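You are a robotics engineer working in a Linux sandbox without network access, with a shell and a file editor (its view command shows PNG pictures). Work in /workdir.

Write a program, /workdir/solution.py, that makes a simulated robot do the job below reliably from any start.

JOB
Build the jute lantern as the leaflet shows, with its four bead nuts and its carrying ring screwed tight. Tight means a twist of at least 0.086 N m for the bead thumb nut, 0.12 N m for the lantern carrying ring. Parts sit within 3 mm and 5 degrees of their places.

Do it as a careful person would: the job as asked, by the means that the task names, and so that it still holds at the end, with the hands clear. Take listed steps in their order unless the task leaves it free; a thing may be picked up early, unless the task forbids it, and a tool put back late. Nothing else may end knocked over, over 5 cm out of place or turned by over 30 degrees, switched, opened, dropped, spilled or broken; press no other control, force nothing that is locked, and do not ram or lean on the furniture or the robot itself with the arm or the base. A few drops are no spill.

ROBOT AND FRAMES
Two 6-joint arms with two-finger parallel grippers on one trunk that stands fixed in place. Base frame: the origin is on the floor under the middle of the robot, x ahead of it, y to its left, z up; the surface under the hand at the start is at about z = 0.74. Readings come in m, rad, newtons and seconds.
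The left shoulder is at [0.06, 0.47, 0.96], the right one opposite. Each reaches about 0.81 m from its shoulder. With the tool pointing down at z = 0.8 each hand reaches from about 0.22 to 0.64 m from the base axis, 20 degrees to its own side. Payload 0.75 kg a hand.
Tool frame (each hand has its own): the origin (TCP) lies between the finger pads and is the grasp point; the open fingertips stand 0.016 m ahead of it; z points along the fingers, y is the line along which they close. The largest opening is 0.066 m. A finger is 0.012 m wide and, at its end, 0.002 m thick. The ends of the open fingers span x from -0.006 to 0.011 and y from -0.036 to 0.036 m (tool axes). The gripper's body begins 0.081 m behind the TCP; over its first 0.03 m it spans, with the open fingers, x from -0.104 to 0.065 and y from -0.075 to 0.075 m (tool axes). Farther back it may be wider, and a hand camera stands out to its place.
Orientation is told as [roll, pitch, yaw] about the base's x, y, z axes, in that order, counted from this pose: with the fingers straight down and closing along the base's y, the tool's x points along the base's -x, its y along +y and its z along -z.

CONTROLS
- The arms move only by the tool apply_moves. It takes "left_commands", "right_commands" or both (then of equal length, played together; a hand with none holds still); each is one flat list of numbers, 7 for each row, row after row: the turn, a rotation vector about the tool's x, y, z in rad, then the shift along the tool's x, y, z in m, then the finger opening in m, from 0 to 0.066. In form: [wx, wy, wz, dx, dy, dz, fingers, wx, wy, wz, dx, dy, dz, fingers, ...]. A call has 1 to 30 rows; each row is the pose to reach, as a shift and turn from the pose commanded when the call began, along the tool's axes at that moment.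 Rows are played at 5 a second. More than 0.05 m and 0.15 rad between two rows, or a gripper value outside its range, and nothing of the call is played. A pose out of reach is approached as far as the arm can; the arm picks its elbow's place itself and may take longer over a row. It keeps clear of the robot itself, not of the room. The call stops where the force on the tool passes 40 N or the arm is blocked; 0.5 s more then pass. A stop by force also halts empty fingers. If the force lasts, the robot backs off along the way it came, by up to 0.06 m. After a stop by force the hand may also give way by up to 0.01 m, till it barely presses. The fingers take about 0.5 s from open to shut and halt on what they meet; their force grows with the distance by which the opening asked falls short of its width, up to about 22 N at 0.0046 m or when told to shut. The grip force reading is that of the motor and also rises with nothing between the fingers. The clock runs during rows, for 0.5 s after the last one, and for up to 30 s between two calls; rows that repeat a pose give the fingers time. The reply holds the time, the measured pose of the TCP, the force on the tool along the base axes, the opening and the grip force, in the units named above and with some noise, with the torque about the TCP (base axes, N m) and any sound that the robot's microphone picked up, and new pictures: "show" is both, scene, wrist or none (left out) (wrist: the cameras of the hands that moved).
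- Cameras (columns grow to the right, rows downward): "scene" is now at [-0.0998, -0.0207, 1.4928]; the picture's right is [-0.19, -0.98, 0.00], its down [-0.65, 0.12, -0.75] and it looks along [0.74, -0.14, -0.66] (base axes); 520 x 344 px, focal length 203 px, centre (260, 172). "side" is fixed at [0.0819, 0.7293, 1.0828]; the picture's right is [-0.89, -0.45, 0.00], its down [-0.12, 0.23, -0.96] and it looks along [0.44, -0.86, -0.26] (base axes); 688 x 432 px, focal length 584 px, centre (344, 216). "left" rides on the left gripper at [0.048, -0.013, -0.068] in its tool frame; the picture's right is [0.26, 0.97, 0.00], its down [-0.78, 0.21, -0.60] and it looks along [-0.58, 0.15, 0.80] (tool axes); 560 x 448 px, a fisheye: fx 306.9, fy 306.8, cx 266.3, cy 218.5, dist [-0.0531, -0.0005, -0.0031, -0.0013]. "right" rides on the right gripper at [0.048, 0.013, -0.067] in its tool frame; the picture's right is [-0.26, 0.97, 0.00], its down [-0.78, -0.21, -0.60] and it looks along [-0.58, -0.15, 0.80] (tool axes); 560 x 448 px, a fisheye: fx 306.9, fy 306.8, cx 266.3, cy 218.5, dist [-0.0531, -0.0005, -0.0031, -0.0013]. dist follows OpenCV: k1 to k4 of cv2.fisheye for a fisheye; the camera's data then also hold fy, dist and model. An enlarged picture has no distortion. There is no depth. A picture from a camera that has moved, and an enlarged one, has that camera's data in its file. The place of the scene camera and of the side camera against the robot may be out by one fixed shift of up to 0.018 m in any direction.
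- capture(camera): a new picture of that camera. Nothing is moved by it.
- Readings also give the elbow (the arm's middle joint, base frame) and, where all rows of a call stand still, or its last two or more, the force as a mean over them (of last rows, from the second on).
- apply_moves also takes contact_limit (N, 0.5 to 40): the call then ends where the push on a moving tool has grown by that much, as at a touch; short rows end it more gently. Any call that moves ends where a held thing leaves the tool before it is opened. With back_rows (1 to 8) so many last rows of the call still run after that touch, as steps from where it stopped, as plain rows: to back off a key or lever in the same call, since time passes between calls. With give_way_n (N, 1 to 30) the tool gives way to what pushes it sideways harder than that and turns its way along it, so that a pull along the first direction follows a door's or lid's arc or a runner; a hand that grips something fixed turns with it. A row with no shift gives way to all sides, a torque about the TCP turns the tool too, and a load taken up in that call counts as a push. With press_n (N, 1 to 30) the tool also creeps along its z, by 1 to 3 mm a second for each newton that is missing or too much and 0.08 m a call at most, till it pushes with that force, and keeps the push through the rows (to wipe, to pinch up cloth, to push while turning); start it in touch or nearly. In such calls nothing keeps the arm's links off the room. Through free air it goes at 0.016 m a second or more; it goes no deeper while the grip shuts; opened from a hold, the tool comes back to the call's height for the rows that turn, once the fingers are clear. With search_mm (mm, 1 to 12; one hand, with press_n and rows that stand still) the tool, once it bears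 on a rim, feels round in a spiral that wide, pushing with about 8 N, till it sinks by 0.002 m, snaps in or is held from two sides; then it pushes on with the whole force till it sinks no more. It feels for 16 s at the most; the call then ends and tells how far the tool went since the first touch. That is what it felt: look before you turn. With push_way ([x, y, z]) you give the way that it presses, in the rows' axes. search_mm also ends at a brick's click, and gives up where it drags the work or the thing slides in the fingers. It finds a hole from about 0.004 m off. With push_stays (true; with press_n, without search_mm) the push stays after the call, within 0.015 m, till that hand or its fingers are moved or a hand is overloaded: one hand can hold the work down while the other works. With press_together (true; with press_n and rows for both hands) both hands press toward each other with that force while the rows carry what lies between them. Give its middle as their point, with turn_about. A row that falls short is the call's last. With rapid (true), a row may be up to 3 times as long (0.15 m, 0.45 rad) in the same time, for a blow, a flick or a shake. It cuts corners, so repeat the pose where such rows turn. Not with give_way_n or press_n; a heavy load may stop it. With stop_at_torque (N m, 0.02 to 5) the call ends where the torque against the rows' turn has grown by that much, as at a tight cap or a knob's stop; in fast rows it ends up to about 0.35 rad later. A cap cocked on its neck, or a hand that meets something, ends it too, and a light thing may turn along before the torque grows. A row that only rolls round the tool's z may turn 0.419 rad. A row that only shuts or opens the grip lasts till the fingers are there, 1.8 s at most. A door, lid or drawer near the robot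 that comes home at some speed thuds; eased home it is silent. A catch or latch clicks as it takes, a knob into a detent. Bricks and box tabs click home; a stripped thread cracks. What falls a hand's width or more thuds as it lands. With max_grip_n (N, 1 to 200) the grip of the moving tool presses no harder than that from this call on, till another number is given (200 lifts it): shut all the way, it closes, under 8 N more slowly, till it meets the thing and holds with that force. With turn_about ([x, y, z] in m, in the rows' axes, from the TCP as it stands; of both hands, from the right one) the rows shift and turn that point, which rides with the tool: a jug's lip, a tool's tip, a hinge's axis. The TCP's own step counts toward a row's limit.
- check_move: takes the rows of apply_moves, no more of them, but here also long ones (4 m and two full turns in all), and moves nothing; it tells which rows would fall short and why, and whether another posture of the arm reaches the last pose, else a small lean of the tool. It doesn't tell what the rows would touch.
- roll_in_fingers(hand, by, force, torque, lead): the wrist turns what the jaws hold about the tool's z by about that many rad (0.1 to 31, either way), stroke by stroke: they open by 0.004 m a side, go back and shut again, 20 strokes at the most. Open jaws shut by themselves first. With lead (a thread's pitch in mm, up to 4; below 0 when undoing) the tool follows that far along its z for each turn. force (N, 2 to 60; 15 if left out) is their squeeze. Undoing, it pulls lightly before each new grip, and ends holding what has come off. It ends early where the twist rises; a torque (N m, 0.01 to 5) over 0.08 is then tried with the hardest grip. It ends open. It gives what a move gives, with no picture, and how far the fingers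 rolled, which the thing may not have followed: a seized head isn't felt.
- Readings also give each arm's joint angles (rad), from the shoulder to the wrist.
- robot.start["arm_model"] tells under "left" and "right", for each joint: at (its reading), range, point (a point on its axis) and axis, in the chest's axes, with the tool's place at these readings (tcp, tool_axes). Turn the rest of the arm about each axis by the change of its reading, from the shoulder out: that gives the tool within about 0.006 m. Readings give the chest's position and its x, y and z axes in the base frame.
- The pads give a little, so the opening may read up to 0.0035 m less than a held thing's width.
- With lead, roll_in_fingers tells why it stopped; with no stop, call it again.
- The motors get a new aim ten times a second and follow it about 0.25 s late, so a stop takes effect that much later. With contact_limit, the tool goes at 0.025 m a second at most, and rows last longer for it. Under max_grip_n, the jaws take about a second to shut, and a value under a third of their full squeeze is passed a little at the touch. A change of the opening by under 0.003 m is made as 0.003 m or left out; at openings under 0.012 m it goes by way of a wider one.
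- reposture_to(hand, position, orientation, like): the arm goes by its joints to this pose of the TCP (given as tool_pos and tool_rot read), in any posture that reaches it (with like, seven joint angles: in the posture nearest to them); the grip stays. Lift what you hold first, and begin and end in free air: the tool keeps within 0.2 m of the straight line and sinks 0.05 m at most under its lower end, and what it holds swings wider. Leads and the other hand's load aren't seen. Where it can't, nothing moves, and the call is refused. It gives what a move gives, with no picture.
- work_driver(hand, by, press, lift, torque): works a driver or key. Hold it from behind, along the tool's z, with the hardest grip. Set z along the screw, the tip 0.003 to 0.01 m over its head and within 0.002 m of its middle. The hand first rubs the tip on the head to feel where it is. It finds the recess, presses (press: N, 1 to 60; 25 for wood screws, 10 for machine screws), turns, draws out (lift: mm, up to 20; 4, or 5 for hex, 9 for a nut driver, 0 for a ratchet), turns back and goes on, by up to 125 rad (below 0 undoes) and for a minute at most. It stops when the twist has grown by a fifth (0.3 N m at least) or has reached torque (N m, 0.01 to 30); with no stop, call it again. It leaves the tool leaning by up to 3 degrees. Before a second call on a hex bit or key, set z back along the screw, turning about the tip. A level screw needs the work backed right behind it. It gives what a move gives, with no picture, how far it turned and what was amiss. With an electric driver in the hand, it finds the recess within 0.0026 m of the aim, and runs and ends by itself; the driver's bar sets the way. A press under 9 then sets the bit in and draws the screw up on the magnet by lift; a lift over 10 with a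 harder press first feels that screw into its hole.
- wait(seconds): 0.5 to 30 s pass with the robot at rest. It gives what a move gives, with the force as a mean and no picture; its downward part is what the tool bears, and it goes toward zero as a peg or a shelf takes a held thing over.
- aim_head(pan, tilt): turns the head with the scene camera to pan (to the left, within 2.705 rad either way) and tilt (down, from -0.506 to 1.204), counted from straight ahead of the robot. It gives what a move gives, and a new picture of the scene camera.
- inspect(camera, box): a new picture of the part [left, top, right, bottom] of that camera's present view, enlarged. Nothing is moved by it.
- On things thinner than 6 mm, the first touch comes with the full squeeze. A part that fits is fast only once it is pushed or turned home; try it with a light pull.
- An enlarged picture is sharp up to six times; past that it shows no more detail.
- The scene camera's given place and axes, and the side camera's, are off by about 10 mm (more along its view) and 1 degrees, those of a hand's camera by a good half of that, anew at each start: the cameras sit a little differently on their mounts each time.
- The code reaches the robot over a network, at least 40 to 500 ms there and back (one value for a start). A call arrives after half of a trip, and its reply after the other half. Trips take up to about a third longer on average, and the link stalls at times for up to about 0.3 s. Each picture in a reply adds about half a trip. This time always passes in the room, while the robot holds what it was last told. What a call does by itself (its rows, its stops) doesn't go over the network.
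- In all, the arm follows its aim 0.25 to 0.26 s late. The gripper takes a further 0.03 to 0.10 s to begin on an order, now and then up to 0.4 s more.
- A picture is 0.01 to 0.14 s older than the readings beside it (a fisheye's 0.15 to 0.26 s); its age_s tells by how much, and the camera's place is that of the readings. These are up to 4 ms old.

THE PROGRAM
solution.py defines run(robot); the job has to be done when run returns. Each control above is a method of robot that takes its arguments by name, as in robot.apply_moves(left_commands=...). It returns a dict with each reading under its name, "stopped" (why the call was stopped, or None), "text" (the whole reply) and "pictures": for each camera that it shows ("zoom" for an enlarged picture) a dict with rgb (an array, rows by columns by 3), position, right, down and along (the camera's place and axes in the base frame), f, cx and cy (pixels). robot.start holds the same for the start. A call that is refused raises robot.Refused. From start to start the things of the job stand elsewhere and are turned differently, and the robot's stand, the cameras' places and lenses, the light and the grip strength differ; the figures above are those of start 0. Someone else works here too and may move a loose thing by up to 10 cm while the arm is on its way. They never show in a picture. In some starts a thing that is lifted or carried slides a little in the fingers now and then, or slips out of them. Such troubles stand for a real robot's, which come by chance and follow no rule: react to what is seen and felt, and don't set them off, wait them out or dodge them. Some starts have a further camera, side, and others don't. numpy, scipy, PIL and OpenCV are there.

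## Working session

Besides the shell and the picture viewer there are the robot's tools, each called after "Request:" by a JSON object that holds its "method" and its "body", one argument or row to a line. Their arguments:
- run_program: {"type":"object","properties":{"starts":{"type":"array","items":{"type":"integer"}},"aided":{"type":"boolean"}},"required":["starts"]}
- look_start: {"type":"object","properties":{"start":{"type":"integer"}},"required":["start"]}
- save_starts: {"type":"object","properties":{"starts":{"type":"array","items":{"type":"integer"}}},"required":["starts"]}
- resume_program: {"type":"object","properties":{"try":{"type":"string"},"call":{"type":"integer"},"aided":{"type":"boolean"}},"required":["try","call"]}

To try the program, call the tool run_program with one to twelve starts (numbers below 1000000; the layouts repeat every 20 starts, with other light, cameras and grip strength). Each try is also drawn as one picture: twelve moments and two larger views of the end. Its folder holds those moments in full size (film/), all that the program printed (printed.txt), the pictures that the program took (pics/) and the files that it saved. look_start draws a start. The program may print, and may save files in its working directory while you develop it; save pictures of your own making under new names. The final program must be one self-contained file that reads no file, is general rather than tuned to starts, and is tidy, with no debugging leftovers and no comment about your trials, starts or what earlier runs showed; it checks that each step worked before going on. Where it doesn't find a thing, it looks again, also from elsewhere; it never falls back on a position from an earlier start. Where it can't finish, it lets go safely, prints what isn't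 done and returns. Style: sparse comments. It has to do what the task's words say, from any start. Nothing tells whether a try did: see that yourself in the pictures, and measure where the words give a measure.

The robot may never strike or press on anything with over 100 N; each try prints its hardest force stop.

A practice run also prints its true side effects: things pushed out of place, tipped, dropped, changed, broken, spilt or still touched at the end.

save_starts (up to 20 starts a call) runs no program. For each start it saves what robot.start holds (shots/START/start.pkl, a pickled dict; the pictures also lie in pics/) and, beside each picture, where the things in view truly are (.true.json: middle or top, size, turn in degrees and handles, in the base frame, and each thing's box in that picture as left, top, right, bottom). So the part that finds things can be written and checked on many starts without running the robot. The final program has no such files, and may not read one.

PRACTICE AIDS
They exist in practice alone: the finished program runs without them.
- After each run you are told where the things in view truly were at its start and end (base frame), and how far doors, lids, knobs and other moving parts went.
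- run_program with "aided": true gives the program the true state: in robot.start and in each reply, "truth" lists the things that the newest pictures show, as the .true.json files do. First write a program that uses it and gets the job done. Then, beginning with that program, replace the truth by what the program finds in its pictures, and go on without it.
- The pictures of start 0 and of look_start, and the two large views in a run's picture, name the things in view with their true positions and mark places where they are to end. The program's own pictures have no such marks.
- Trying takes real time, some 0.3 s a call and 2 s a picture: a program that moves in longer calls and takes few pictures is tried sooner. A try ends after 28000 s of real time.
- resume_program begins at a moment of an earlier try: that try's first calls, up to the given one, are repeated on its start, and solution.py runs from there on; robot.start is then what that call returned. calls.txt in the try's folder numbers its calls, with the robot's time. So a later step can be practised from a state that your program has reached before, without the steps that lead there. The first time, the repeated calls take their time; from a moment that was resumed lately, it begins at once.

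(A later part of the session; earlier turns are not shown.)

```bash
cd /workdir; cat src/e_cell.py src/f_survey.py src/g_grips.py
```

```text
# ---------------------------------------------------------------- the workplace: routes and looks

HOME = vec(0.1, -0.6, 1.95, 0, 1.6, 0)


def grid(*axes):
    return [a.ravel() for a in np.meshgrid(*axes, indexing='ij')]


def found_share(result):
    return sum(share * count for share, count in result) / max(sum(count for _, count in result), 1)


class Cell:
    """Everything is kept in the kit's frame, whose origin lies on the mat under the middle of the lantern's base."""

    def __init__(self, robot):
        self.robot, self.head = robot, Head(robot)
        self.arms = [Arm(robot, 'right'), Arm(robot, 'left')]
        self.shapes = {name: make(DIM) for name, make in MAKERS.items()}
        self.bench = Body('bench', frame(), self.shapes['bench'])
        self.base = Body('base', frame(), self.shapes['base'], spread(0.01, 0.2, 0.3, 0.02))
        self.landmarks, self.parts, self.built = [self.bench, self.base], [], self.base.riders
        self.leaflet = Body('leaflet', at(0.16, 0, 0), make_leaflet())
        self.trunk = Body('trunk', frame(), make_blocks([((-300, -620, 0), (185, 620, 845)), ((-200, -120, 0), (20, 120, 1600))]))

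    def stand_at(self, T):
        """Sets where the robot's own frame lies, as far as the head camera tells."""
        self.trunk.T = T
        for arm in self.arms:
            arm.footing = T
            arm.calibrate()

    def other(self, arm):
        return self.arms[1 - self.arms.index(arm)]

    def things(self):
        return self.landmarks + self.parts + [self.leaflet] + self.arms[0].bodies() + self.arms[1].bodies()

    def obstacles(self, arm, skip=(), with_other=True):
        things = [thing for thing in self.landmarks + self.parts if thing not in skip and thing is not arm.held]
        return things + [self.leaflet, self.trunk] + (self.other(arm).bodies() if with_other else [])

    def route(self, arm, goal, gap, wide):
        """A joint path that keeps clear of all things, timed by how much room it has; None if there is none."""
        def away(q):
            return norm((q[:, None] - ends) * LEVERS, axis=2)

        def room(q):
            widest = gaps + (gaps.max() - gaps) * np.clip(away(q) / 0.03 - 1, 0, 1)
            return clearance(arm.hull(q, widest.min(1), load), things, 0.045)

        def spare(q):
            return room(q) - np.minimum(tight - 0.3 * np.abs(tight) - MM + 7 * wide * away(q), wide).min(1)

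        ends, gaps = np.array([arm.q, goal]), np.maximum(vec(arm.gap, gap), arm.opening if arm.held else 0)
        load, things = arm.load(), self.obstacles(arm)
        tight, random = room(ends), np.random.default_rng(1)
        nodes = [ends, [HOME]]
        for q, T in zip(ends, arm.hand(ends)):
            back, up = grid([0, 0.04, 0.09, 0.15], [0, 0.03, 0.07, 0.13, 0.2])
            nodes.append(arm.solve(shifted(T, np.outer(up, UP) - np.outer(back, T[:3, 2])))[1:])
            lift, fold = grid([0.07, 0.15, 0.3], [0, 0.2, 0.5])
            nodes.append(q + np.outer(lift, [0, -1, 0, 0, 0.7, 0]) + np.outer(fold, [0, -0.7, 1, 0, -0.3, 0]))
        nodes = np.concatenate(nodes)
        pairs, mix = nodes[random.integers(len(nodes), size=(2, 50))], random.random((50, 6))
        nodes = np.r_[nodes, pairs[0] * mix + pairs[1] * (1 - mix) + random.normal(size=(50, 6)) * 0.1]
        nodes = np.r_[ends, nodes[2:][leeway(nodes[2:]) > 0]]
        nodes = nodes[np.r_[True, True, spare(nodes[2:]) > 0]]
        cost, checked = norm((nodes[:, None] - nodes) * LEVERS, axis=2) + 0.03, set()
        while len(checked) < 200:
            far, before = dijkstra(cost, indices=0, return_predecessors=True)
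            if not np.isfinite(far[1]):
                break
            way = [1]
            while way[0]:
                way.insert(0, before[way[0]])
            for edge in zip(way, way[1:]):
                if edge not in checked:
                    checked.add(edge)
                    if spare(resampled(nodes[list(edge)], 0.015)).min() < 0:
                        cost[edge] = cost[edge[::-1]] = np.inf
                        break
            else:
                path = resampled(nodes[way], 0.01)
                left = np.linspace(0.01 * len(path), 0, len(path))
                pace = np.clip(np.minimum(0.9 * room(path), 0.012 + 0.5 * left), 0.008, 0.04)
                times = np.r_[0, np.cumsum(norm(np.diff(path, axis=0) * LEVERS, axis=1) / pace[1:])]
                marks = np.linspace(0, times[-1], int(times[-1]) + 2)[1:]
                return np.stack([np.interp(marks, times, column) for column in path.T], 1)

    def travel(self, arm, goal, gap=None, rest=3):
        """Goes there by a free way, and changes the opening once the fingers are in the clear."""
        gap = arm.gap if gap is None else gap
        for wide in (0.022, 0.011, 0.005):
            path = self.route(arm, goal, gap, wide)
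            if path is not None:
                gone = norm((path - arm.q) * LEVERS, axis=1)
                return arm.play(path, rest=rest, gap=np.where(np.maximum.accumulate(gone) < min(0.06, gone[-1] / 2), arm.gap, gap))
        raise Trouble(f'the {arm.name} arm finds no free way')

    def park(self, arm):
        if np.abs(arm.q - HOME).max() > 0.1:
            self.travel(arm, HOME, rest=0)

    def in_sight(self, eye, points, things):
        """The share of the points that nothing hides from there."""
        distance = norm(points - eye, axis=1)
        return np.mean(cast(eye, unit(points - eye), things)[0] > distance)

    def viewpoint(self, arm, target, radius, wish, skip=(), near=0.14):
        """Joint angles from which the hand's camera sees the target; wish rates heading, elevation and distance."""
        heading, rise, far = grid(np.arange(-180, 180, 15) * DEG, vec(12, 22, 34, 47, 60, 72) * DEG, near + vec(0, 0.05, 0.11, 0.18, 0.27, 0.38))
        R = pointing(heading, np.pi / 2 - rise - 0.9)
        eyes = target - far[:, None] * np.c_[np.cos(heading) * np.cos(rise), np.sin(heading) * np.cos(rise), -np.sin(rise)]
        q = arm.solve(frame(R, eyes - R @ arm.mount.p))
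        cost = wish(heading, rise, far) + 0.5 * norm((q - arm.q) * LEVERS, axis=1) + np.where(leeway(q) > 0.03, 0, np.inf)
        best = np.argsort(cost)[:min(np.isfinite(cost).sum(), 120)]
        if len(best):
            best = best[clearance(arm.hull(q[best], arm.opening, arm.load()), self.obstacles(arm), 0.04) > 0.03][:40]
        points = target + radius * np.r_[circle(8), [UP]]
        things = self.obstacles(arm, skip)
        cost = [cost[k] + 2 * (1 - self.in_sight(eyes[k], points, things)) for k in best]
        return q[best[np.argmin(cost)]] if len(best) else None

    def look(self, eyes, subjects=(), spots=(), starts=12):
        """Measures the cameras' and the subjects' poses; returns how much of each subject's outline was found."""
        things, views, cameras = self.things(), [], [eye.camera() for eye in eyes]
        for eye, camera in zip(eyes, cameras):
            if eye is not self.head:
                views.append(eye.whole(camera))
                if np.trace(camera.cov[3:, 3:]) > (4 * MM) ** 2:
                    camera.cov = 2 * camera.cov
                    fit(views[-1:], things, [camera], self.landmarks, starts=64, rounds=6)
                    camera.cov = 9 * camera.cov + spread(0.15, 0.15, 0.8, 0.8)
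            for point, radius in spots:
                views += eye.close_up(camera, point, radius)
        self.base.cov = self.base.cov + spread(0.005, 0.02, 0.04, 0.01)
        known = self.landmarks + [part for part in self.built if part not in subjects]
        result = fit(views, things, [*cameras, self.base, *subjects], [*known, *subjects], starts=starts)
        self.views, self.quality = views, found_share([result[thing] for thing in known])
        if self.quality > 0.3:
            for eye, camera in zip(eyes, cameras):
                eye.saw(camera)
        for arm in self.arms:
            if arm.held in subjects:
                arm.take(arm.held)
        return [result[subject] for subject in subjects]

    def jostled(self, lean=0.02):
        """The base has some play in its cradle, and may have used it."""
        self.base.cov = spread(lean, 0.5, 0.7, 0.02 + lean)

    def find_mount(self, arm):
        """Places the hand's camera against the fingers that it sees."""
        fingers = [Body('finger', at(0, way * arm.opening / 2, 0), shape) for way, shape in zip((1, -1), arm.shapes)]
        trial = Body(arm.name, arm.mount.T, cov=arm.mount.cov)
        result = fit([arm.whole(trial)], fingers, [trial], starts=64, rounds=6)
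        if found_share(result.values()) > 0.6:
            arm.mount.T, arm.mount.cov = trial.T, 4 * trial.cov + spread(0.1, 0.1, 0.2, 0.2)
            arm.calibrate()
        return found_share(result.values())

# ---------------------------------------------------------------- what lies on the bench

KIT = dict(panel=4, plate=1, roof=1, post=4, socket=1, candle=1, nut=4, ring=1)
# The range of brightness, red-green and yellow-blue in which each surface shows; other surfaces may look like anything.
RANGES = dict(wood=[(-0.6, -0.03, 0.0), (1, 0.24, 0.47)], jute=[(-0.7, 0.03, 0.1), (0.4, 0.25, 0.35)],
              cord=[(-1.3, 0.1, 0.2), (0.3, 0.36, 0.55)],
              walnut=[(-3, 0.12, 0.12), (-0.45, 0.42, 0.5)], hollow=[(-3, 0.05, 0.05), (-0.6, 0.5, 0.5)],
              red=[(-3, 0.55, 0.2), (1, 2, 2)], wax=[(-0.75, -0.1, -0.03), (1, 0.12, 0.2)],
              brass=[(-3, -0.2, 0.45), (1, 0.5, 2)], steel=[(-3, -0.3, 0.5), (1, 0.5, 2)])


def yawed(R, span, step):
    return list(rot_z(np.arange(0, span, step) * DEG) @ R)


ON_SIDE, RING_LYING = rot_x(np.pi / 2), rot_x(101.5 * DEG)
POSTURES = dict(panel=[yawed(EYE, 180, 15)], plate=[yawed(EYE, 90, 10)], roof=[yawed(EYE, 90, 10)], socket=[[EYE]], nut=[[EYE]],
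                post=[yawed(EYE, 90, 30), yawed(ON_SIDE, 180, 9)], candle=[[EYE], yawed(ON_SIDE, 360, 20)],
                ring=[yawed(RING_LYING, 360, 20)])
ASPECTS = dict(post=yawed(EYE, 360, 30), ring=RING_LYING.T @ yawed(RING_LYING, 360, 24),
               nut=[EYE] + yawed(rot_x(np.pi / 4), 360, 60) + yawed(ON_SIDE, 180, 30))


def ground(points):
    x, y = points[..., 0] / MM, points[..., 1] / MM
    return np.where((x > DIM['mat_x0']) & (x < DIM['mat_x1']) & (np.abs(y) < DIM['mat_y']), 0, -DIM['mat_t'] * MM)


def resting(shape, R, middle):
    """The pose in which the shape, turned by R, rests on the bench with its middle over this point."""
    T = frame(R, middle - R @ shape.middle)
    corners = carry(T, shape.corners)
    return shifted(T, UP * (ground(0.5 * (corners + middle)) - corners[:, 2]).max())


def local_mean(values, weights, width):
    sums = np.dstack([values * weights, weights]).astype(np.float32)
    sums = cv2.blur(cv2.blur(sums, (width, width)), (width, width))
    return sums[..., :-1] / (sums[..., -1:] + 1e-4)


class Survey:
    """One view at half size: where it shows something that is neither mat nor table, and what that looks like."""

    def __init__(self, view, bench, things):
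        self.view, self.eye = view, view.camera.p
        self.size = tuple(view.lens.size.astype(int)[::-1] // 2)
        pixels = 2 * np.c_[tuple(grid(*map(range, self.size)))][:, ::-1] + 0.5
        self.rays = view.rays(pixels)
        depth, _, paint, rise = cast(self.eye, self.rays, [bench])
        mat, table = ((view.lens.shows(pixels) & (paint == PAINT[name]) & (rise > least)).reshape(self.size)
                      for name, least in (('mat', -1), ('table', 0.5)))
        self.fixed, self.covers = self.grown(~(mat | table)), {}
        self.grain = (2 * depth / view.lens.f[0]).reshape(self.size)
        fine = tones(view.level(1))
        tone = self.halved(fine)
        teal = np.clip((tone[..., 1:] @ vec(-0.88, -0.47) - 0.06) / 0.13, 0, 1)
        fringe = cv2.dilate((fine[..., 1] < -0.04).astype(np.uint8), np.ones((5, 5), np.uint8))
        weights = plain = (table & self.open(things) & (teal < 0.5))[..., None]
        for _ in range(3):
            usual = local_mean(tone, weights, int(np.clip(0.04 / np.median(self.grain), 9, 60)))
            weights = plain * np.exp(-np.sum(((tone - usual) / [0.12, 0.06, 0.06]) ** 2, -1, keepdims=True))
        odd = np.sum(((fine - cv2.resize(usual, fine.shape[1::-1])) * [1, 2, 2]) ** 2, -1)
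        rough = (fine[..., 0] - cv2.GaussianBlur(fine[..., 0], (0, 0), 2.0)) ** 2
        odd, rough = (np.sqrt(cv2.GaussianBlur(self.halved(values * (1 - fringe)), (0, 0), 0.7)) for values in (odd, rough))
        brown = self.grown(table) & (tone[..., 1:].max(-1) < 0.5)
        self.thing = np.where(brown, np.clip((odd - 0.08) / 0.12, 0, 1), 1) * (1 - teal)
        self.signs = np.repeat(self.thing[None], len(PAINT), 0)
        for name, (low, high) in RANGES.items():
            beyond = np.maximum(np.maximum(low - tone, tone - high), 0) / [0.25, 0.07, 0.08]
            self.signs[PAINT[name]] *= np.exp(-np.sum(beyond ** 2, -1))
        self.signs[PAINT['cord']] *= np.where(brown, np.clip(rough / 0.06, 0.2, 1), 1)

    def halved(self, picture):
        return cv2.resize(picture.astype(np.float32), self.size[::-1], interpolation=cv2.INTER_AREA)

    def grown(self, mask, by=1):
        return cv2.dilate(mask.reshape(self.size).astype(np.uint8), np.ones((2 * by + 1, 2 * by + 1), np.uint8)) > 0

    def open(self, things):
        """Where none of the things is in the picture."""
        for thing in things:
            if self.covers.get(thing, (None,))[0] is not thing.T:
                self.covers[thing] = thing.T, self.grown(cast(self.eye, self.rays, [thing])[1] == 0, 1 + 2 * (thing.name not in KIT))
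        return ~np.any([self.fixed] + [self.covers[thing][1] for thing in things], 0)

    def cell(self, point):
        return (self.view.project(point)[0, ::-1] - 0.5) / 2

    def match(self, body, free, reach=0):
        """Slides the body's likeness over the picture; returns the best rating, its shift, the share shown and the share filled."""
        middle = carry(body.T, body.shape.middle)
        radius = body.shape.radius / norm(middle - self.eye) * self.view.lens.f[0] / 2
        step = max(int(radius / 10), 1)
        marks = np.arange(-int(1.3 * radius / step) - 2, int(1.3 * radius / step) + 3) * step
        cells = np.c_[tuple(grid(marks, marks))] + np.round(self.cell(middle)).astype(int)
        _, owner, paint, _ = cast(self.eye, self.view.rays(2 * cells[:, ::-1] + 0.5), [body])
        inside = owner == 0
        used = cv2.dilate(inside.reshape(len(marks), -1).astype(np.uint8), np.ones((5, 5), np.uint8)).ravel() > 0
        cells, inside, paint = cells[used], inside[used], paint[used]
        if not inside.any():
            return 0, vec(0, 0), 0, 0
        marks = np.arange(-int(reach * radius / step), int(reach * radius / step) + 1) * step
        shifts = np.c_[tuple(grid(marks, marks))]
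        row, column = (np.clip(cells[:, k] + shifts[:, k:k + 1], 0, self.size[k] - 1) for k in (0, 1))
        shown = free[row, column]

        def mean(values, where):
            return np.sum(values * shown * where, 1) / (np.sum(shown * where, 1) + 1e-3)

        share, thing = shown[:, inside].mean(1), self.thing[row, column]
        rating = np.sqrt(share) * mean(self.signs[paint, row, column], inside) * (1 - 0.6 * mean(thing, ~inside))
        k = rating.argmax()
        return rating[k], shifts[k], share[k], mean(thing, inside)[k]

    def bare(self, points, things):
        """Which of the points show as plain mat or table."""
        plain = ~self.grown(~self.open(things) | (self.thing > 0.5))
        row, column = np.clip(self.view.project(points)[:, ::-1] / 2, 0, np.subtract(self.size, 1)).astype(int).T
        return plain[row, column]

    def search(self, kind, shape, things):
        """For each likely spot, the best rated pose that a part of this kind has there in each posture."""
        free = self.open(things)
        paints = np.intersect1d(np.concatenate([solid[1] for solid in shape.solids]), [PAINT[name] for name in RANGES])
        width = int(max(1.2 * shape.radius / np.median(self.grain[free] if free.any() else self.grain), 2)) | 1
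        signs = cv2.blur(self.signs[paints].max(0) * free, (width, width))
        for _ in range(5):
            if signs.max() < 0.12:
                break
            peak = np.array(np.unravel_index(signs.argmax(), self.size))
            cv2.circle(signs, peak[::-1].tolist(), width, 0, -1)
            yield [max((self.tried(Body(kind, self.under(shape, R, peak), shape), free) for R in posture), key=first)
                   for posture in POSTURES[kind]]

    def tried(self, body, free):
        rating, shift, *_ = self.match(body, free, 0.8)
        return rating, self.under(body.shape, body.T[:3, :3], self.cell(carry(body.T, body.shape.middle)) + shift)

    def under(self, shape, R, cell):
        """The resting pose whose middle shows in that cell."""
        T = resting(shape, R, 0 * UP)
        for _ in range(2):
            T = resting(shape, R, self.view.on_level(2 * cell[::-1] + 0.5, carry(T, shape.middle)[2])[0])
        return T

# ---------------------------------------------------------------- grips, and the choice among them

TIP = vec(3.9, 0, 16) * MM


def spins(count):
    return frame(rot_z(np.arange(count) * 2 * np.pi / count))


class Grips:
    """Ways to hold a kind of part: the hand's pose in the part's frame, the width held and the way to come from."""

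    def __init__(self, shape):
        self.box = np.array([shape.corners.min(0), shape.corners.max(0)])
        self.T, self.away = np.zeros((0, 4, 4)), np.zeros((0, 3))
        self.width, self.spare, self.back, self.cost = [], [], [], []

    def add(self, R, point, past, width, cost, spare=14, away=None):
        """The fingertips go past the point by so many mm, and open wider than the part by spare."""
        n = len(R)
        tip = np.asarray(point) * MM + R[:, :, 2] * np.reshape(past, (-1, 1)) * MM
        away = -R[:, :, 2] if away is None else np.tile(away, (n, 1))
        inside = np.where(away > 0, self.box[1] - tip, tip - self.box[0]) + 5 * MM * np.abs(R[:, :, 0])
        back = (inside / np.maximum(np.abs(away), 1e-6)).min(1) + 0.02
        self.T, self.away = np.r_[self.T, frame(R, tip - R @ TIP)], np.r_[self.away, away]
        self.width, self.spare = np.r_[self.width, np.zeros(n) + width * MM], np.r_[self.spare, np.zeros(n) + spare * MM]
        self.back, self.cost = np.r_[self.back, back], np.r_[self.cost, np.zeros(n) + cost]
        return self

    def gap(self, j):
        return np.minimum(self.width[j] + self.spare[j], OPEN)


def tilts(limit, step=7):
    return np.arange(-(limit // step), limit // step + 1) * step * DEG


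def make_grips(shapes):
    grips = {kind: Grips(shape) for kind, shape in shapes.items()}
    tilt, lean = grid(tilts(63), tilts(10, 5))
    grips['socket'].add(pointing(0, tilt, lean), (0, 0, 12), 2, 50, 0.4 * tilt ** 2 + 12 * lean ** 2, spare=12)
    tilt, way = grid(tilts(63), [-1, 1])
    grips['socket'].add(pointing(0, tilt), np.outer(way, [0, 23, 0]) + [0, 0, 12], 2, 6, 1.5 + 0.4 * tilt ** 2, spare=9, away=UP)
    tilt, lean, height = grid(tilts(70), tilts(10, 5), [20, 31])
    grips['candle'].add(pointing(0, tilt, lean), np.outer(height, UP), 2, 38, 0.4 * tilt ** 2 + 12 * lean ** 2, spare=12)
    tilt = tilts(70)
    grips['candle'].add(pointing(0, tilt), (0, 0, 46), 3, 6, 2 + 0.4 * tilt ** 2)
    heading, tilt, height = grid(np.arange(8) * 45 * DEG, tilts(77), [40, 55, 70, 85, 95])
    corner = np.abs(np.sin(2 * heading))
    grips['post'].add(pointing(heading, tilt), np.outer(height, UP), 8, 20 + 8.3 * corner,
                      0.4 * tilt ** 2 + 1.5 * corner + ((height - 75) / 60) ** 2)
    tilt, along, height = grid(tilts(84), [-30, -18, 0, 18, 30], [78, 90])
    grips['panel'].add(pointing(np.pi / 2, tilt), np.c_[0 * along, along, height], 5, 5, 0.4 * tilt ** 2 + (along / 45) ** 2, spare=11)
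    tilt, way, height = grid(vec(49, 63, 77, 91) * DEG, [-1, 1], [45, 62])
    grips['panel'].add(pointing(np.pi / 2, way * tilt), np.c_[0 * way, -30 * way, height], 5, 5, 0.6 + 0.4 * tilt ** 2, spare=11)
    tilt, way, along = grid(tilts(63), [-1, 1], [-14, 0, 14])
    grips['plate'].add(pointing(0, tilt), np.c_[along, way * 46.75, 0 * way + 3], 1, 30.3, 0.4 * tilt ** 2 + (along / 20) ** 2, away=UP)
    tilt = tilts(70)
    grips['roof'].add(pointing(0, tilt), (0, 0, 61), 2, 30, 0.4 * tilt ** 2)
    grips['nut'].add(pointing(0, tilt), (0, 0, 0), 3.5, 20.5, 0.4 * tilt ** 2)
    grips['nut'].add(pointing(0, tilt), (0, 0, 0), 1.0, 20.5, 1 + 0.4 * tilt ** 2, spare=9)
    tilt = tilts(70, 10)
    grips['turn nut'] = Grips(shapes['nut']).add(pointing(0, tilt), (0, 0, 0.5), 3.5, 20.5, 0.5 * tilt ** 2, spare=9)
    grips['ring'].add(pointing(np.pi / 2, tilt), (0, 0, DIM['ring_z']), 3, 2 * (DIM['ring'] + DIM['ring_t']), 0.4 * tilt ** 2)
    return grips


TURNS = dict(socket=spins(36), candle=spins(36), post=spins(1), panel=spins(2), plate=spins(4), roof=spins(36), nut=spins(24),
             ring=spins(2))


class Stage:
    """The cost of each grip on a part at each of its poses, for one arm; room for the hand is checked on demand."""

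    def __init__(self, arm, grips, poses, rise, things, spare=1.0):
        self.arm, self.grips, self.poses, self.things = arm, grips, poses, things
        self.gap = np.minimum(grips.width + grips.spare * spare, OPEN)
        T = poses[:, None] @ grips.T
        back = grips.away * grips.back[:, None] @ np.swapaxes(poses[:, :3, :3], 1, 2)
        self.q = np.stack([arm.solve(shifted(T, step)) for step in (0, back, back / 2, UP * rise, UP * rise / 3)])
        free = leeway(self.q).min(0)
        steady = np.abs(self.q - self.q[0]).max((0, 3)) < 1.2
        self.cost = np.where((free > 0) & steady, 0.5 * np.exp(-np.abs(free) / 0.12) + 0.03 * self.q[0, ..., 3] ** 2, np.inf)
        self.checked = ~np.isfinite(self.cost)
        self.room = np.zeros(self.cost.shape)

    def check(self, bound, count=150):
        """Checks the entries with the lowest bound on the whole plan's cost."""
        bound = np.where(self.checked, np.inf, bound)
        k, j = np.unravel_index(np.argsort(bound, axis=None)[:min(np.isfinite(bound).sum(), count)], bound.shape)
        room = np.full(len(k), 0.012)
        for n, q in enumerate(self.q):
            live = room > 0.5 * MM
            if live.any():
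                gap = self.gap[j[live]] if n < 3 else self.grips.width[j[live]]
                room[live] = np.minimum(room[live], clearance(self.arm.hull(q[k[live], j[live]], gap), self.things, 0.012))
        self.cost[k, j] += np.where(room > 0.5 * MM, 3 * np.exp(-np.abs(room) / (2 * MM)), np.inf)
        self.checked[k, j], self.room[k, j] = True, room


def cheapest(*stages, limit=np.inf):
    """The cheapest grip that serves all the stages: its cost, its index and the pose to use at each stage."""
    for _ in range(40):
        lows = [stage.cost.min(0) for stage in stages]
        total = stages[0].grips.cost + sum(lows)
        j = int(total.argmin())
        picks = [int(stage.cost[:, j].argmin()) for stage in stages]
        if not total[j] < limit:
            break
        if all(stage.checked[k, j] for stage, k in zip(stages, picks)):
            return total[j], j, picks
        for stage, low in zip(stages, lows):
            stage.check(stage.cost + total - np.where(np.isfinite(low), low, 0))
    return np.inf, None, None
```

```bash
cd /workdir; cat src/h_hands.py src/i_find.py
```

```text
# ---------------------------------------------------------------- basic skills

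class Place:
    """Where a part belongs: pose() tells it, and the part can catch at the mouths, given as heights over it."""

    def __init__(self, name, pose, mouths, guides=(), slack=1.3):
        self.name, self.pose, self.guides = name, pose, list(guides)
        self.mouths, self.slack = [mouth * MM for mouth in mouths], slack * MM


class Worker(Cell):
    def __init__(self, robot):
        super().__init__(robot)
        self.grips = make_grips(self.shapes)

    def tune(self, arm):
        """Learns the arm's errors from a few looks at the base."""
        target, good = vec(-0.02, -0.03 * arm.side, 0.03), 0
        for n, (heading, rise) in enumerate([(35, 50), (5, 30), (85, 35), (45, 70), (50, 22), (20, 45), (70, 55), (30, 35)]):
            def wish(h, r, far):
                return 4 * wrap(h - heading * DEG * arm.side) ** 2 + 6 * (r - rise * DEG) ** 2 + 4 * far

            q = self.viewpoint(arm, target, 0.05, wish, self.landmarks, near=0.33 if n == 0 else 0.2)
            if q is None:
                continue
            self.travel(arm, q, (0.05, 0.016, OPEN, 0.03)[n % 4])
            self.look([arm], spots=[(target, 0.1)])
            good += self.quality > 0.4
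            if n < 3 or np.trace(arm.mount.cov[3:, 3:]) > (2 * MM) ** 2:
                self.find_mount(arm)
            if good == 5:
                return
        if good < 3:
            raise Trouble(f'the {arm.name} hand camera does not make out the base')

    def adjust(self, arm, goal, point, tolerance, tries=5):
        """Trims the hand until the point that it carries (given where it is to be) is within tolerance across."""
        local = carry(inv(goal), point)
        for _ in range(tries):
            hand = arm.hand()
            miss, askew = point - carry(hand, local), norm(twist_between(hand, goal)[:3])
            if norm(miss[:2]) < tolerance and abs(miss[2]) < tolerance + MM and askew < 0.8 * DEG:
                return True
            arm.slide(goal if askew > 0.5 * DEG else shifted(hand, miss))
        return False

    def spot(self, part):
        return carry(part.T, part.shape.middle), 1.15 * part.shape.radius + 4 * MM

    def check_hold(self, arm, eyes, spots, also=()):
        """Measures how the held part sits; between flat pads it can slide two ways and pivot."""
        part, hand = arm.held, arm.hand()
        x, y, z = hand[:3, :3].T
        ways = vec([*y, *np.cross(y, part.p - carry(hand, TIP))], [0, 0, 0, *x], [0, 0, 0, *z]).T * [2.5 * DEG, 2.5 * MM, 2.5 * MM]
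        for wide in (1, 16):
            part.cov = wide * (ways @ ways.T + spread(0.8, 0.8, 0.6, 0.6))
            for body in also:
                body.cov = spread(0.2, 1, 0.4, 0.3)
            (share, count), *_ = self.look(eyes, [part, *also], spots, starts=16 * int(np.sqrt(wide)))
            if share > 0.5:
                return
        if share < 0.3 and count > 8:
            raise Trouble(f'the {part.name} is not in the {arm.name} hand as it should be')

    def reach(self, arm, part, grips, j):
        """Brings the open fingers round the part."""
        away = part.T[:3, :3] @ grips.away[j]
        self.travel(arm, arm.solve(shifted(part.T @ grips.T[j], away * grips.back[j])), grips.gap(j))
        part.cov = spread(1, 3, 2.5, 1.2)
        (share, count), = self.look([arm], [part], [self.spot(part)])
        if share < 0.3 or count < 10:
            raise Trouble(f'the {part.name} is not where it was')
        T = part.T @ grips.T[j]
        near = shifted(T, away * (grips.back[j] - 0.018))
        arm.slide(near)
        self.adjust(arm, near, carry(near, TIP), 1.0 * MM, 3)
        arm.slide(T, 0.005, free=False)
        self.adjust(arm, T, carry(T, TIP), 1.2 * MM, 2)

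    def pick(self, arm, part, j, turn_by, rise):
        grips, giver = self.grips[part.name], self.other(arm)
        part.T = part.T @ turn_by
        if giver.held is part:
            giver.take(part)
        self.reach(arm, part, grips, j)
        arm.set_gap(0, rest=1)
        note('grip', part.name, arm.opening / MM, grips.width[j] / MM, twist_between(part.T @ grips.T[j], arm.hand()) / U)
        if abs(arm.opening + MM - grips.width[j]) > 3 * MM:
            raise Trouble(f'the grip missed the {part.name}')
        arm.take(part)
        arm.grip[1, 3] = inv(grips.T[j])[1, 3]
        arm.choice = j
        if giver.held is part:
            self.let_go(giver)
        else:
            arm.slide(shifted(arm.hand(), UP * rise), 0.006, rest=3)
        part.cov = spread(2.5, 2.5, 1.5, 1.5)
        self.look([arm], [part], [self.spot(part)])

    def let_go(self, arm):
        """Opens as wide as there is room for, and backs off until the fingers are clear."""
        grips, j, hand = self.grips[arm.held.name], arm.choice, arm.hand()
        back = hand[:3, :3] @ (grips.away[j] @ grips.T[j, :3, :3]) * grips.back[j]
        q, things = arm.solve(shifted(hand, np.outer([0, 0.5, 1], back))), self.obstacles(arm)
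        gaps = np.minimum(grips.width[j] + grips.spare[j] * vec(2, 1.5, 1, 0.75), OPEN)
        roomy = [gap for gap in gaps if clearance(arm.hull(q, gap), things, 0.01).min() > 3 * MM]
        arm.play([arm.q], free=False)
        arm.held = None
        arm.set_gap(roomy[0] if roomy else grips.width[j] + 0.5 * grips.spare[j])
        arm.slide(shifted(hand, back), 0.007, rest=3)

    def watch(self, arm, point, radius, skip):
        """Brings the idle hand's camera to see the point across the working hand's line of sight."""
        helper, way = self.other(arm), point - arm.camera().p

        def wish(heading, rise, far):
            return 1.2 * np.cos(heading - np.arctan2(way[1], way[0])) ** 2 + 4 * far + 1.5 * (rise - 0.55) ** 2

        q = self.viewpoint(helper, point, radius, wish, skip, near=0.19)
        if q is None:
            return [arm, self.head]
        self.travel(helper, q)
        return [arm, helper, self.head]

    def bring(self, arm, T, tolerance):
        return self.adjust(arm, T @ inv(arm.grip), T[:3, 3], tolerance)

    def lower(self, arm, T, step=0.003):
        arm.slide(T @ inv(arm.grip), step, free=False, rest=2)

    def insert(self, arm, place, turn_by):
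        """Lowers the held part to its place in short steps, pecking at each mouth and wherever else it catches."""
        part, first = arm.held, place.mouths[0]
        radius = max(0.03, 1.1 * norm(part.shape.corners[:, :2], axis=1).max())

        def over(height, misses=0):
            aside = 0.45 * MM * np.sqrt(misses // 2) * vec(np.cos(2.4 * misses), np.sin(2.4 * misses), 0)
            return shifted(place.pose() @ turn_by @ at(0, 0, 0, 0.4 * MM / part.shape.width * (0, 1, -1)[misses % 3]), aside + UP * height)

        if norm((part.p - over(0)[:3, 3])[:2]) > 8 * MM:
            self.travel(arm, arm.solve(over(first + 0.014) @ inv(arm.grip)))
        eyes = self.watch(arm, over(first)[:3, 3], 0.7 * radius, [part, self.base, *place.guides])
        misses, due, guided = 0, np.inf, False
        for _ in range(50):
            spot = over(0)[:3, 3] + UP * np.clip(part.p[2] - over(0)[2, 3] - 5 * MM, 0, first)
            self.check_hold(arm, [arm] if guided else eyes, [] if guided else [(spot, radius)], () if guided else place.guides)
            height = part.p[2] - over(0)[2, 3]
            note('insert', part.name, 'h', height / MM, 'due', due / MM, 'misses', misses, twist_between(over(height), part.T)[:5] / U[:5], arm.moment)
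            if height < place.slack:
                return
            mouth = max([m for m in place.mouths if m < height + 2 * MM], default=0)
            if height > due:
                misses, mouth = misses + 1, max(mouth, height)
                if misses > 14:
                    break
                self.jostled()
                arm.slide(over(mouth + 4 * MM) @ inv(arm.grip), 0.004)
            elif height < due < np.inf and not guided:
                misses = 0
            if height > mouth + 20 * MM or not mouth:
                aim = max(height - 26 * MM, mouth + 4 * MM if mouth else -3 * MM)
                due, guided = max(aim + 6 * MM, place.slack) if aim > 0 else place.slack, aim > mouth + 16 * MM
                self.lower(arm, over(aim))
            else:
                self.bring(arm, over(mouth + 2.5 * MM, misses), 0.5 * MM)
                due, guided = max(mouth - 2 * MM, place.slack), False
                self.lower(arm, over(max(mouth - 6 * MM, -3 * MM), misses))
        raise Trouble(f'the {part.name} does not go in')

    def set_down(self, arm, T):
        part = arm.held
        self.travel(arm, arm.solve(shifted(T, UP * 0.018) @ inv(arm.grip)))
        self.check_hold(arm, [arm, self.head], [self.spot(part)])
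        self.bring(arm, shifted(T, UP * 0.005), 2 * MM)
        self.lower(arm, shifted(T, -UP * 0.003))
        self.let_go(arm)
        part.T, part.cov = T, spread(1, 3, 2.5, 0.5)
        self.look([arm], [part], [self.spot(part)])

    def arc(self, arm, part):
        """The best sweep of the hand round the upright part: its cost, the grip and the headings, falling."""
        grips, things = self.grips['turn ' + part.name], self.obstacles(arm, [part], False)
        headings = np.arange(180, -540, -6) * DEG
        best = (np.inf, None, None)
        for j, T in enumerate(grips.T):
            poses = frame(rot_z(headings[:60]), part.p) @ T
            q = arm.solve(poses)
            fine = (leeway(q) > 0.04) & (np.abs(q - np.roll(q, 1, 0)).max(1) < 0.25)
            fine &= leeway(arm.solve(shifted(poses, -poses[:, :3, 2] * grips.back[j]))) > 0
            if fine.any():
                fine[fine] = clearance(arm.hull(q[fine], grips.gap(j)), things, 0.01) > 2 * MM
            edges = np.flatnonzero(np.diff(np.r_[0, fine, fine, 0].astype(int))).reshape(-1, 2)
            for start, end in edges:
                spare = max(end - start - 37, 0) // 2
                if end - start > 6:
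                    best = min(best, (grips.cost[j] + 20 / (end - start - 2 * spare - 1), j, headings[start + spare:end - spare]), key=lambda x: x[0])
        return best

# ---------------------------------------------------------------- finding things

class Finder(Worker):
    def __init__(self, robot):
        super().__init__(robot)
        self.surveys, self.last_seen = [], {}

    def find_kit(self):
        """Finds the teal mat in the head camera and measures the base on it."""
        for pan in (0, 0.5, -0.5, 1.0, -1.0):
            picture = self.robot.aim_head(pan=pan, tilt=0.86)['pictures']['scene']
            kit = mat_pose(picture)
            if kit is None:
                continue
            middle = kit[:3, 3] - picture['position']
            picture = self.robot.aim_head(pan=float(np.arctan2(middle[1], middle[0])), tilt=0.86)['pictures']['scene']
            if self.settle_on(picture, mat_pose(picture)):
                return
        raise Trouble('the mat with the kit is nowhere in sight')

    def settle_on(self, picture, kit):
        if kit is None:
            return False
        self.stand_at(inv(kit))
        camera = Body('scene', inv(kit) @ given_pose(picture), cov=spread(0.8, 0.8, 12, 12))
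        fit([View(picture, camera)], self.things(), [camera], self.landmarks, starts=96, rounds=6)
        camera.cov = 9 * camera.cov + spread(0.1, 0.1, 1, 1)
        self.head.saw(camera)
        self.look([self.head], spots=[(vec(0, y, 0.03), 0.13) for y in (-0.28, 0, 0.28)])
        self.stand_at(self.head.pose.T @ inv(given_pose(picture)))
        return self.quality > 0.4

    def overview(self):
        self.look([self.head], spots=[(vec(-0.06, y, 0.02), 0.23) for y in (-0.24, 0.24)])
        return self.views

    def find_leaflet(self, views):
        """Finds the leaflet's white lower edge on the table behind the mat."""
        best = 0.5
        for yaw in np.arange(-16, 17) * DEG:
            points = np.c_[tuple(grid(np.arange(0.13, 0.27, 0.003), np.arange(-0.35, 0.35, 0.005), [-9 * MM]))] @ rot_z(yaw).T
            white = 0
            for view in views:
                tone = tones(view.sample(points))
                white = np.maximum(white, (tone[:, 0] > -0.6) & (np.abs(tone[:, 1:]).max(1) < 0.15))
            white = white.reshape(-1, 140).astype(np.float32)
            edge = cv2.blur(white[3:] * (1 - white[:-3]), (85, 1), borderType=cv2.BORDER_CONSTANT)
            if edge.max() > best:
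                best, self.leaflet.T = edge.max(), at(*points[140 * 3 + edge.argmax(), :2], 0, yaw)

    def loose(self, kind=None):
        held = [arm.held for arm in self.arms]
        return [part for part in self.parts if part not in self.built + held and kind in (None, part.name)]

    def missing(self):
        return [kind for kind, count in KIT.items() if sum(part.name == kind for part in self.parts) < count]

    def survey(self, eye, views):
        """Forgets the loose parts that the views show gone or show better, and takes in the missing ones that they show."""
        self.surveys = [Survey(view, self.bench, self.things()[1:]) for view in views]
        for part in self.loose():
            others = [thing for thing in self.things()[1:] if thing is not part]
            shown, filled = max(survey.match(part, survey.open(others))[2:] for survey in self.surveys)
            if shown > 0.5 and (filled < 0.5 or part.shown < min(shown - 0.1, 0.7)):
                note('GONE', part.name, part.p / MM, shown, filled)
                self.forget(part)
        for kind in self.missing():
            while kind in self.missing() and self.discover(kind, eye):
                pass

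    def forget(self, part):
        self.parts.remove(part)
        self.last_seen[part.name] = part.p

    def discover(self, kind, eye):
        shape, things = self.shapes[kind], self.things()[1:]
        spots = [([(survey.match(Body(kind, T, shape), survey.open(things))[0], T)], survey)
                 for holder in HOLDERS.get(kind, []) for T in [at(*vec(*holder) * MM)] for survey in self.surveys]
        if max([poses[0][0] for poses, _ in spots], default=0) < 0.45:
            spots += [(poses, survey) for survey in self.surveys for poses in survey.search(kind, shape, things)]
        least = 0.45 if kind == 'ring' else 0.36
        for poses, survey in sorted(spots, key=lambda spot: -max(map(first, spot[0])))[:3]:
            trials = [Body(kind, T, shape) for rating, T in poses if rating > max(least, 0.7 * max(map(first, poses)))]
            if not trials:
                break
            views = eye.close_up(survey.view.camera, *self.spot(trials[0])) or [survey.view]
            share, part = max([(self.study(trial, views, 3), trial) for trial in trials], key=first)
            rating, _, part.shown, _ = survey.match(part, survey.open(things))
            note('FOUND', kind, share, rating, part.shown, pose_text(part.T))
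            if share > 0.45 and rating > least:
                if kind == 'panel':
                    part.label = 'rosette' if self.redness(part, views[0]) > 0.1 else 'lattice'
                self.parts.append(part)
                return True
        return False

    def peer(self, point, radius, skip=()):
        """Surveys the surroundings of the point from above with a hand's camera; returns the enlarged views."""
        for arm in sorted(self.arms, key=lambda arm: norm(arm.frames(HOME)[0][:3, 3] - point)):
            self.park(self.other(arm))
            q = self.viewpoint(arm, point, radius, lambda heading, rise, far: 2 * (rise - 1.15) ** 2 + 3 * far, skip, near=0.19)
            if q is not None:
                self.travel(arm, q, OPEN)
                self.look([arm, self.head], spots=[(point, 1.6 * radius)])
                self.survey(arm, self.views[:1])
                return self.views[1:]
        return []

    def hunt(self, wanted):
        """Looks into what the head camera cannot see, until wanted() is true."""
        points = np.c_[tuple(grid(np.arange(-0.21, 0.22, 0.02), np.arange(-0.48, 0.49, 0.02), [0.01]))]
        unseen = clearance(np.c_[points, 0 * points[:, 0]][:, None], self.things()[1:], 0.02) > 0.01
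        off_mat = norm(points - np.clip(points, (-0.19, -0.39, 0), (0.13, 0.39, 1)), axis=1)
        hope = np.exp(-off_mat / 0.04) + sum(2 * np.exp(-norm(points - p, axis=1) / 0.07) for p in self.last_seen.values())
        nearby = np.exp(-np.sum((points[:, None] - points) ** 2, -1) / 0.04 ** 2)
        for arm in self.arms:
            self.park(arm)
        self.survey(self.head, self.overview())
        for _ in range(14):
            for survey in self.surveys:
                unseen &= ~survey.bare(points, self.things()[1:])
            if wanted() or not unseen.any():
                break
            k = np.argmax(nearby @ (unseen * hope) * unseen)
            unseen &= nearby[k] < 0.5
            note('HUNT', points[k] / MM, self.missing())
            self.peer(points[k], 0.03)

    def examine(self, part):
        """Finds the part anew from close by, and returns it as two cameras see it."""
        middle, part.shown = carry(part.T, part.shape.middle), 0
        views = self.peer(middle, part.shape.radius, [part])
        for part in self.loose(part.name):
            if norm(carry(part.T, part.shape.middle) - middle) < max(part.shape.radius, 0.015):
                if views:
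                    self.study(part, views, 3)
                note('EXAMINED', part.name, pose_text(part.T))
                return part
        raise Trouble(f'the {part.name} is not where it was')

    def study(self, part, views, doubt):
        """Tries the ways in which the part may be turned and keeps the one that the views bear out best."""
        things, shape = [thing for thing in self.things() if thing is not part], part.shape
        middle, ray = carry(part.T, shape.middle), unit(part.p - views[0].camera.p)
        uneven = np.ptp(ground(carry(part.T, shape.corners))) > 0 and (ground(middle) < 0 or part.name in ('ring', 'nut'))
        level = lean_of(part.T) < 0.1 and not uneven and part.name != 'nut'
        surveys = [Survey(view, self.bench, things[1:] + [part]) for view in views if part.name == 'ring']
        trials = []
        for aspect in ASPECTS.get(part.name, [EYE]):
            R = part.T[:3, :3] @ aspect
            rise = carry(resting(shape, R, middle) - resting(shape, part.T[:3, :3], middle), shape.middle)[2]
            trial = Body(part.name, frame(R, middle - R @ shape.middle + ray * rise / min(ray[2], -0.3)), shape)
            trial.cov = spread(1 if level else 12 if uneven or part.name == 'nut' else 3, 8, doubt, 0.7)
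            trial.cov[3:, 3:] += np.outer(ray, ray) * ((7 if uneven else 0.5) * MM) ** 2
            share, _ = fit(views, things + [trial], [trial], [trial], starts=32, rounds=5, spacing=4)[trial]
            looks = [survey.match(trial, survey.open(things[1:]))[0] for survey in surveys] or [hollows_shown(view, trial, things) for view in views]
            trials.append((share + 0.7 * np.mean(looks), share, trial))
        _, share, best = max(trials, key=first)
        part.T, part.cov = best.T, best.cov
        return share

    def redness(self, part, view):
        points = np.c_[tuple(grid([0], np.linspace(-20, 20, 15), np.linspace(30, 70, 15)))] * MM
        return np.mean(tones(view.sample(carry(part.T, points)))[:, 1] > 0.55)


def hollows_shown(view, part, things):
    """How well the dark spots on the part agree with its holes and grooves (a correlation)."""
    corners = view.project(carry(part.T, part.shape.corners))
    pixels = np.c_[tuple(grid(*np.linspace(corners.min(0), corners.max(0), 80).T))]
    _, owner, paint, rise = cast(view.camera.p, view.rays(pixels), [part] + things)
    own = (owner == 0) & view.lens.shows(pixels) & ((rise > 0.7) | (part.name != 'post'))
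    hollow = np.isin(paint[own], [PAINT['hollow'], PAINT['bore']])
    if not 3 < hollow.sum() < len(hollow):
        return 0
    dark = -tones(cv2.remap(view.rgb, pixels[None, own].astype(np.float32), None, cv2.INTER_LINEAR))[0, :, 0]
    return np.corrcoef(hollow, np.maximum(dark, np.median(dark)))[0, 1]


def mat_pose(picture):
    """The kit's frame in the robot's, roughly, from the teal that the picture shows at the height of the table."""
    view = View(picture, Body('scene', given_pose(picture)))
    tone = tones(view.level(1))
    teal = (tone[..., 1] < -0.17) & (tone[..., 2] < -0.03)
    points = view.on_level(np.argwhere(teal)[:, ::-1], 0.75)
    cells = ((points[:, :2] + 1) / 0.01).astype(int)
    near = np.all((cells >= 0) & (cells < 200), axis=1)
    plan = np.zeros((200, 200), np.uint8)
    plan[tuple(cells[near].T)] = 1
    _, labels = cv2.connectedComponents(cv2.dilate(cv2.morphologyEx(plan, cv2.MORPH_OPEN, np.ones((2, 2))), np.ones((7, 7))))
    labels = labels[tuple(cells[near].T)]
    if np.count_nonzero(labels) < 500:
        return None
    points = points[near][labels == np.bincount(labels[labels > 0]).argmax()]
    yaws = np.arange(-45, 45, 0.5) * DEG
    ends = np.percentile(points @ rot_z(yaws), [0.2, 99.8], axis=1)
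    k = np.prod((ends[1] - ends[0])[:, :2], axis=1).argmin()
    return frame(rot_z(yaws[k])) @ at(*(ends[:, k].mean(0) - vec(DIM['mat_x0'] + DIM['mat_x1'], 0, 0) * MM / 2))
```

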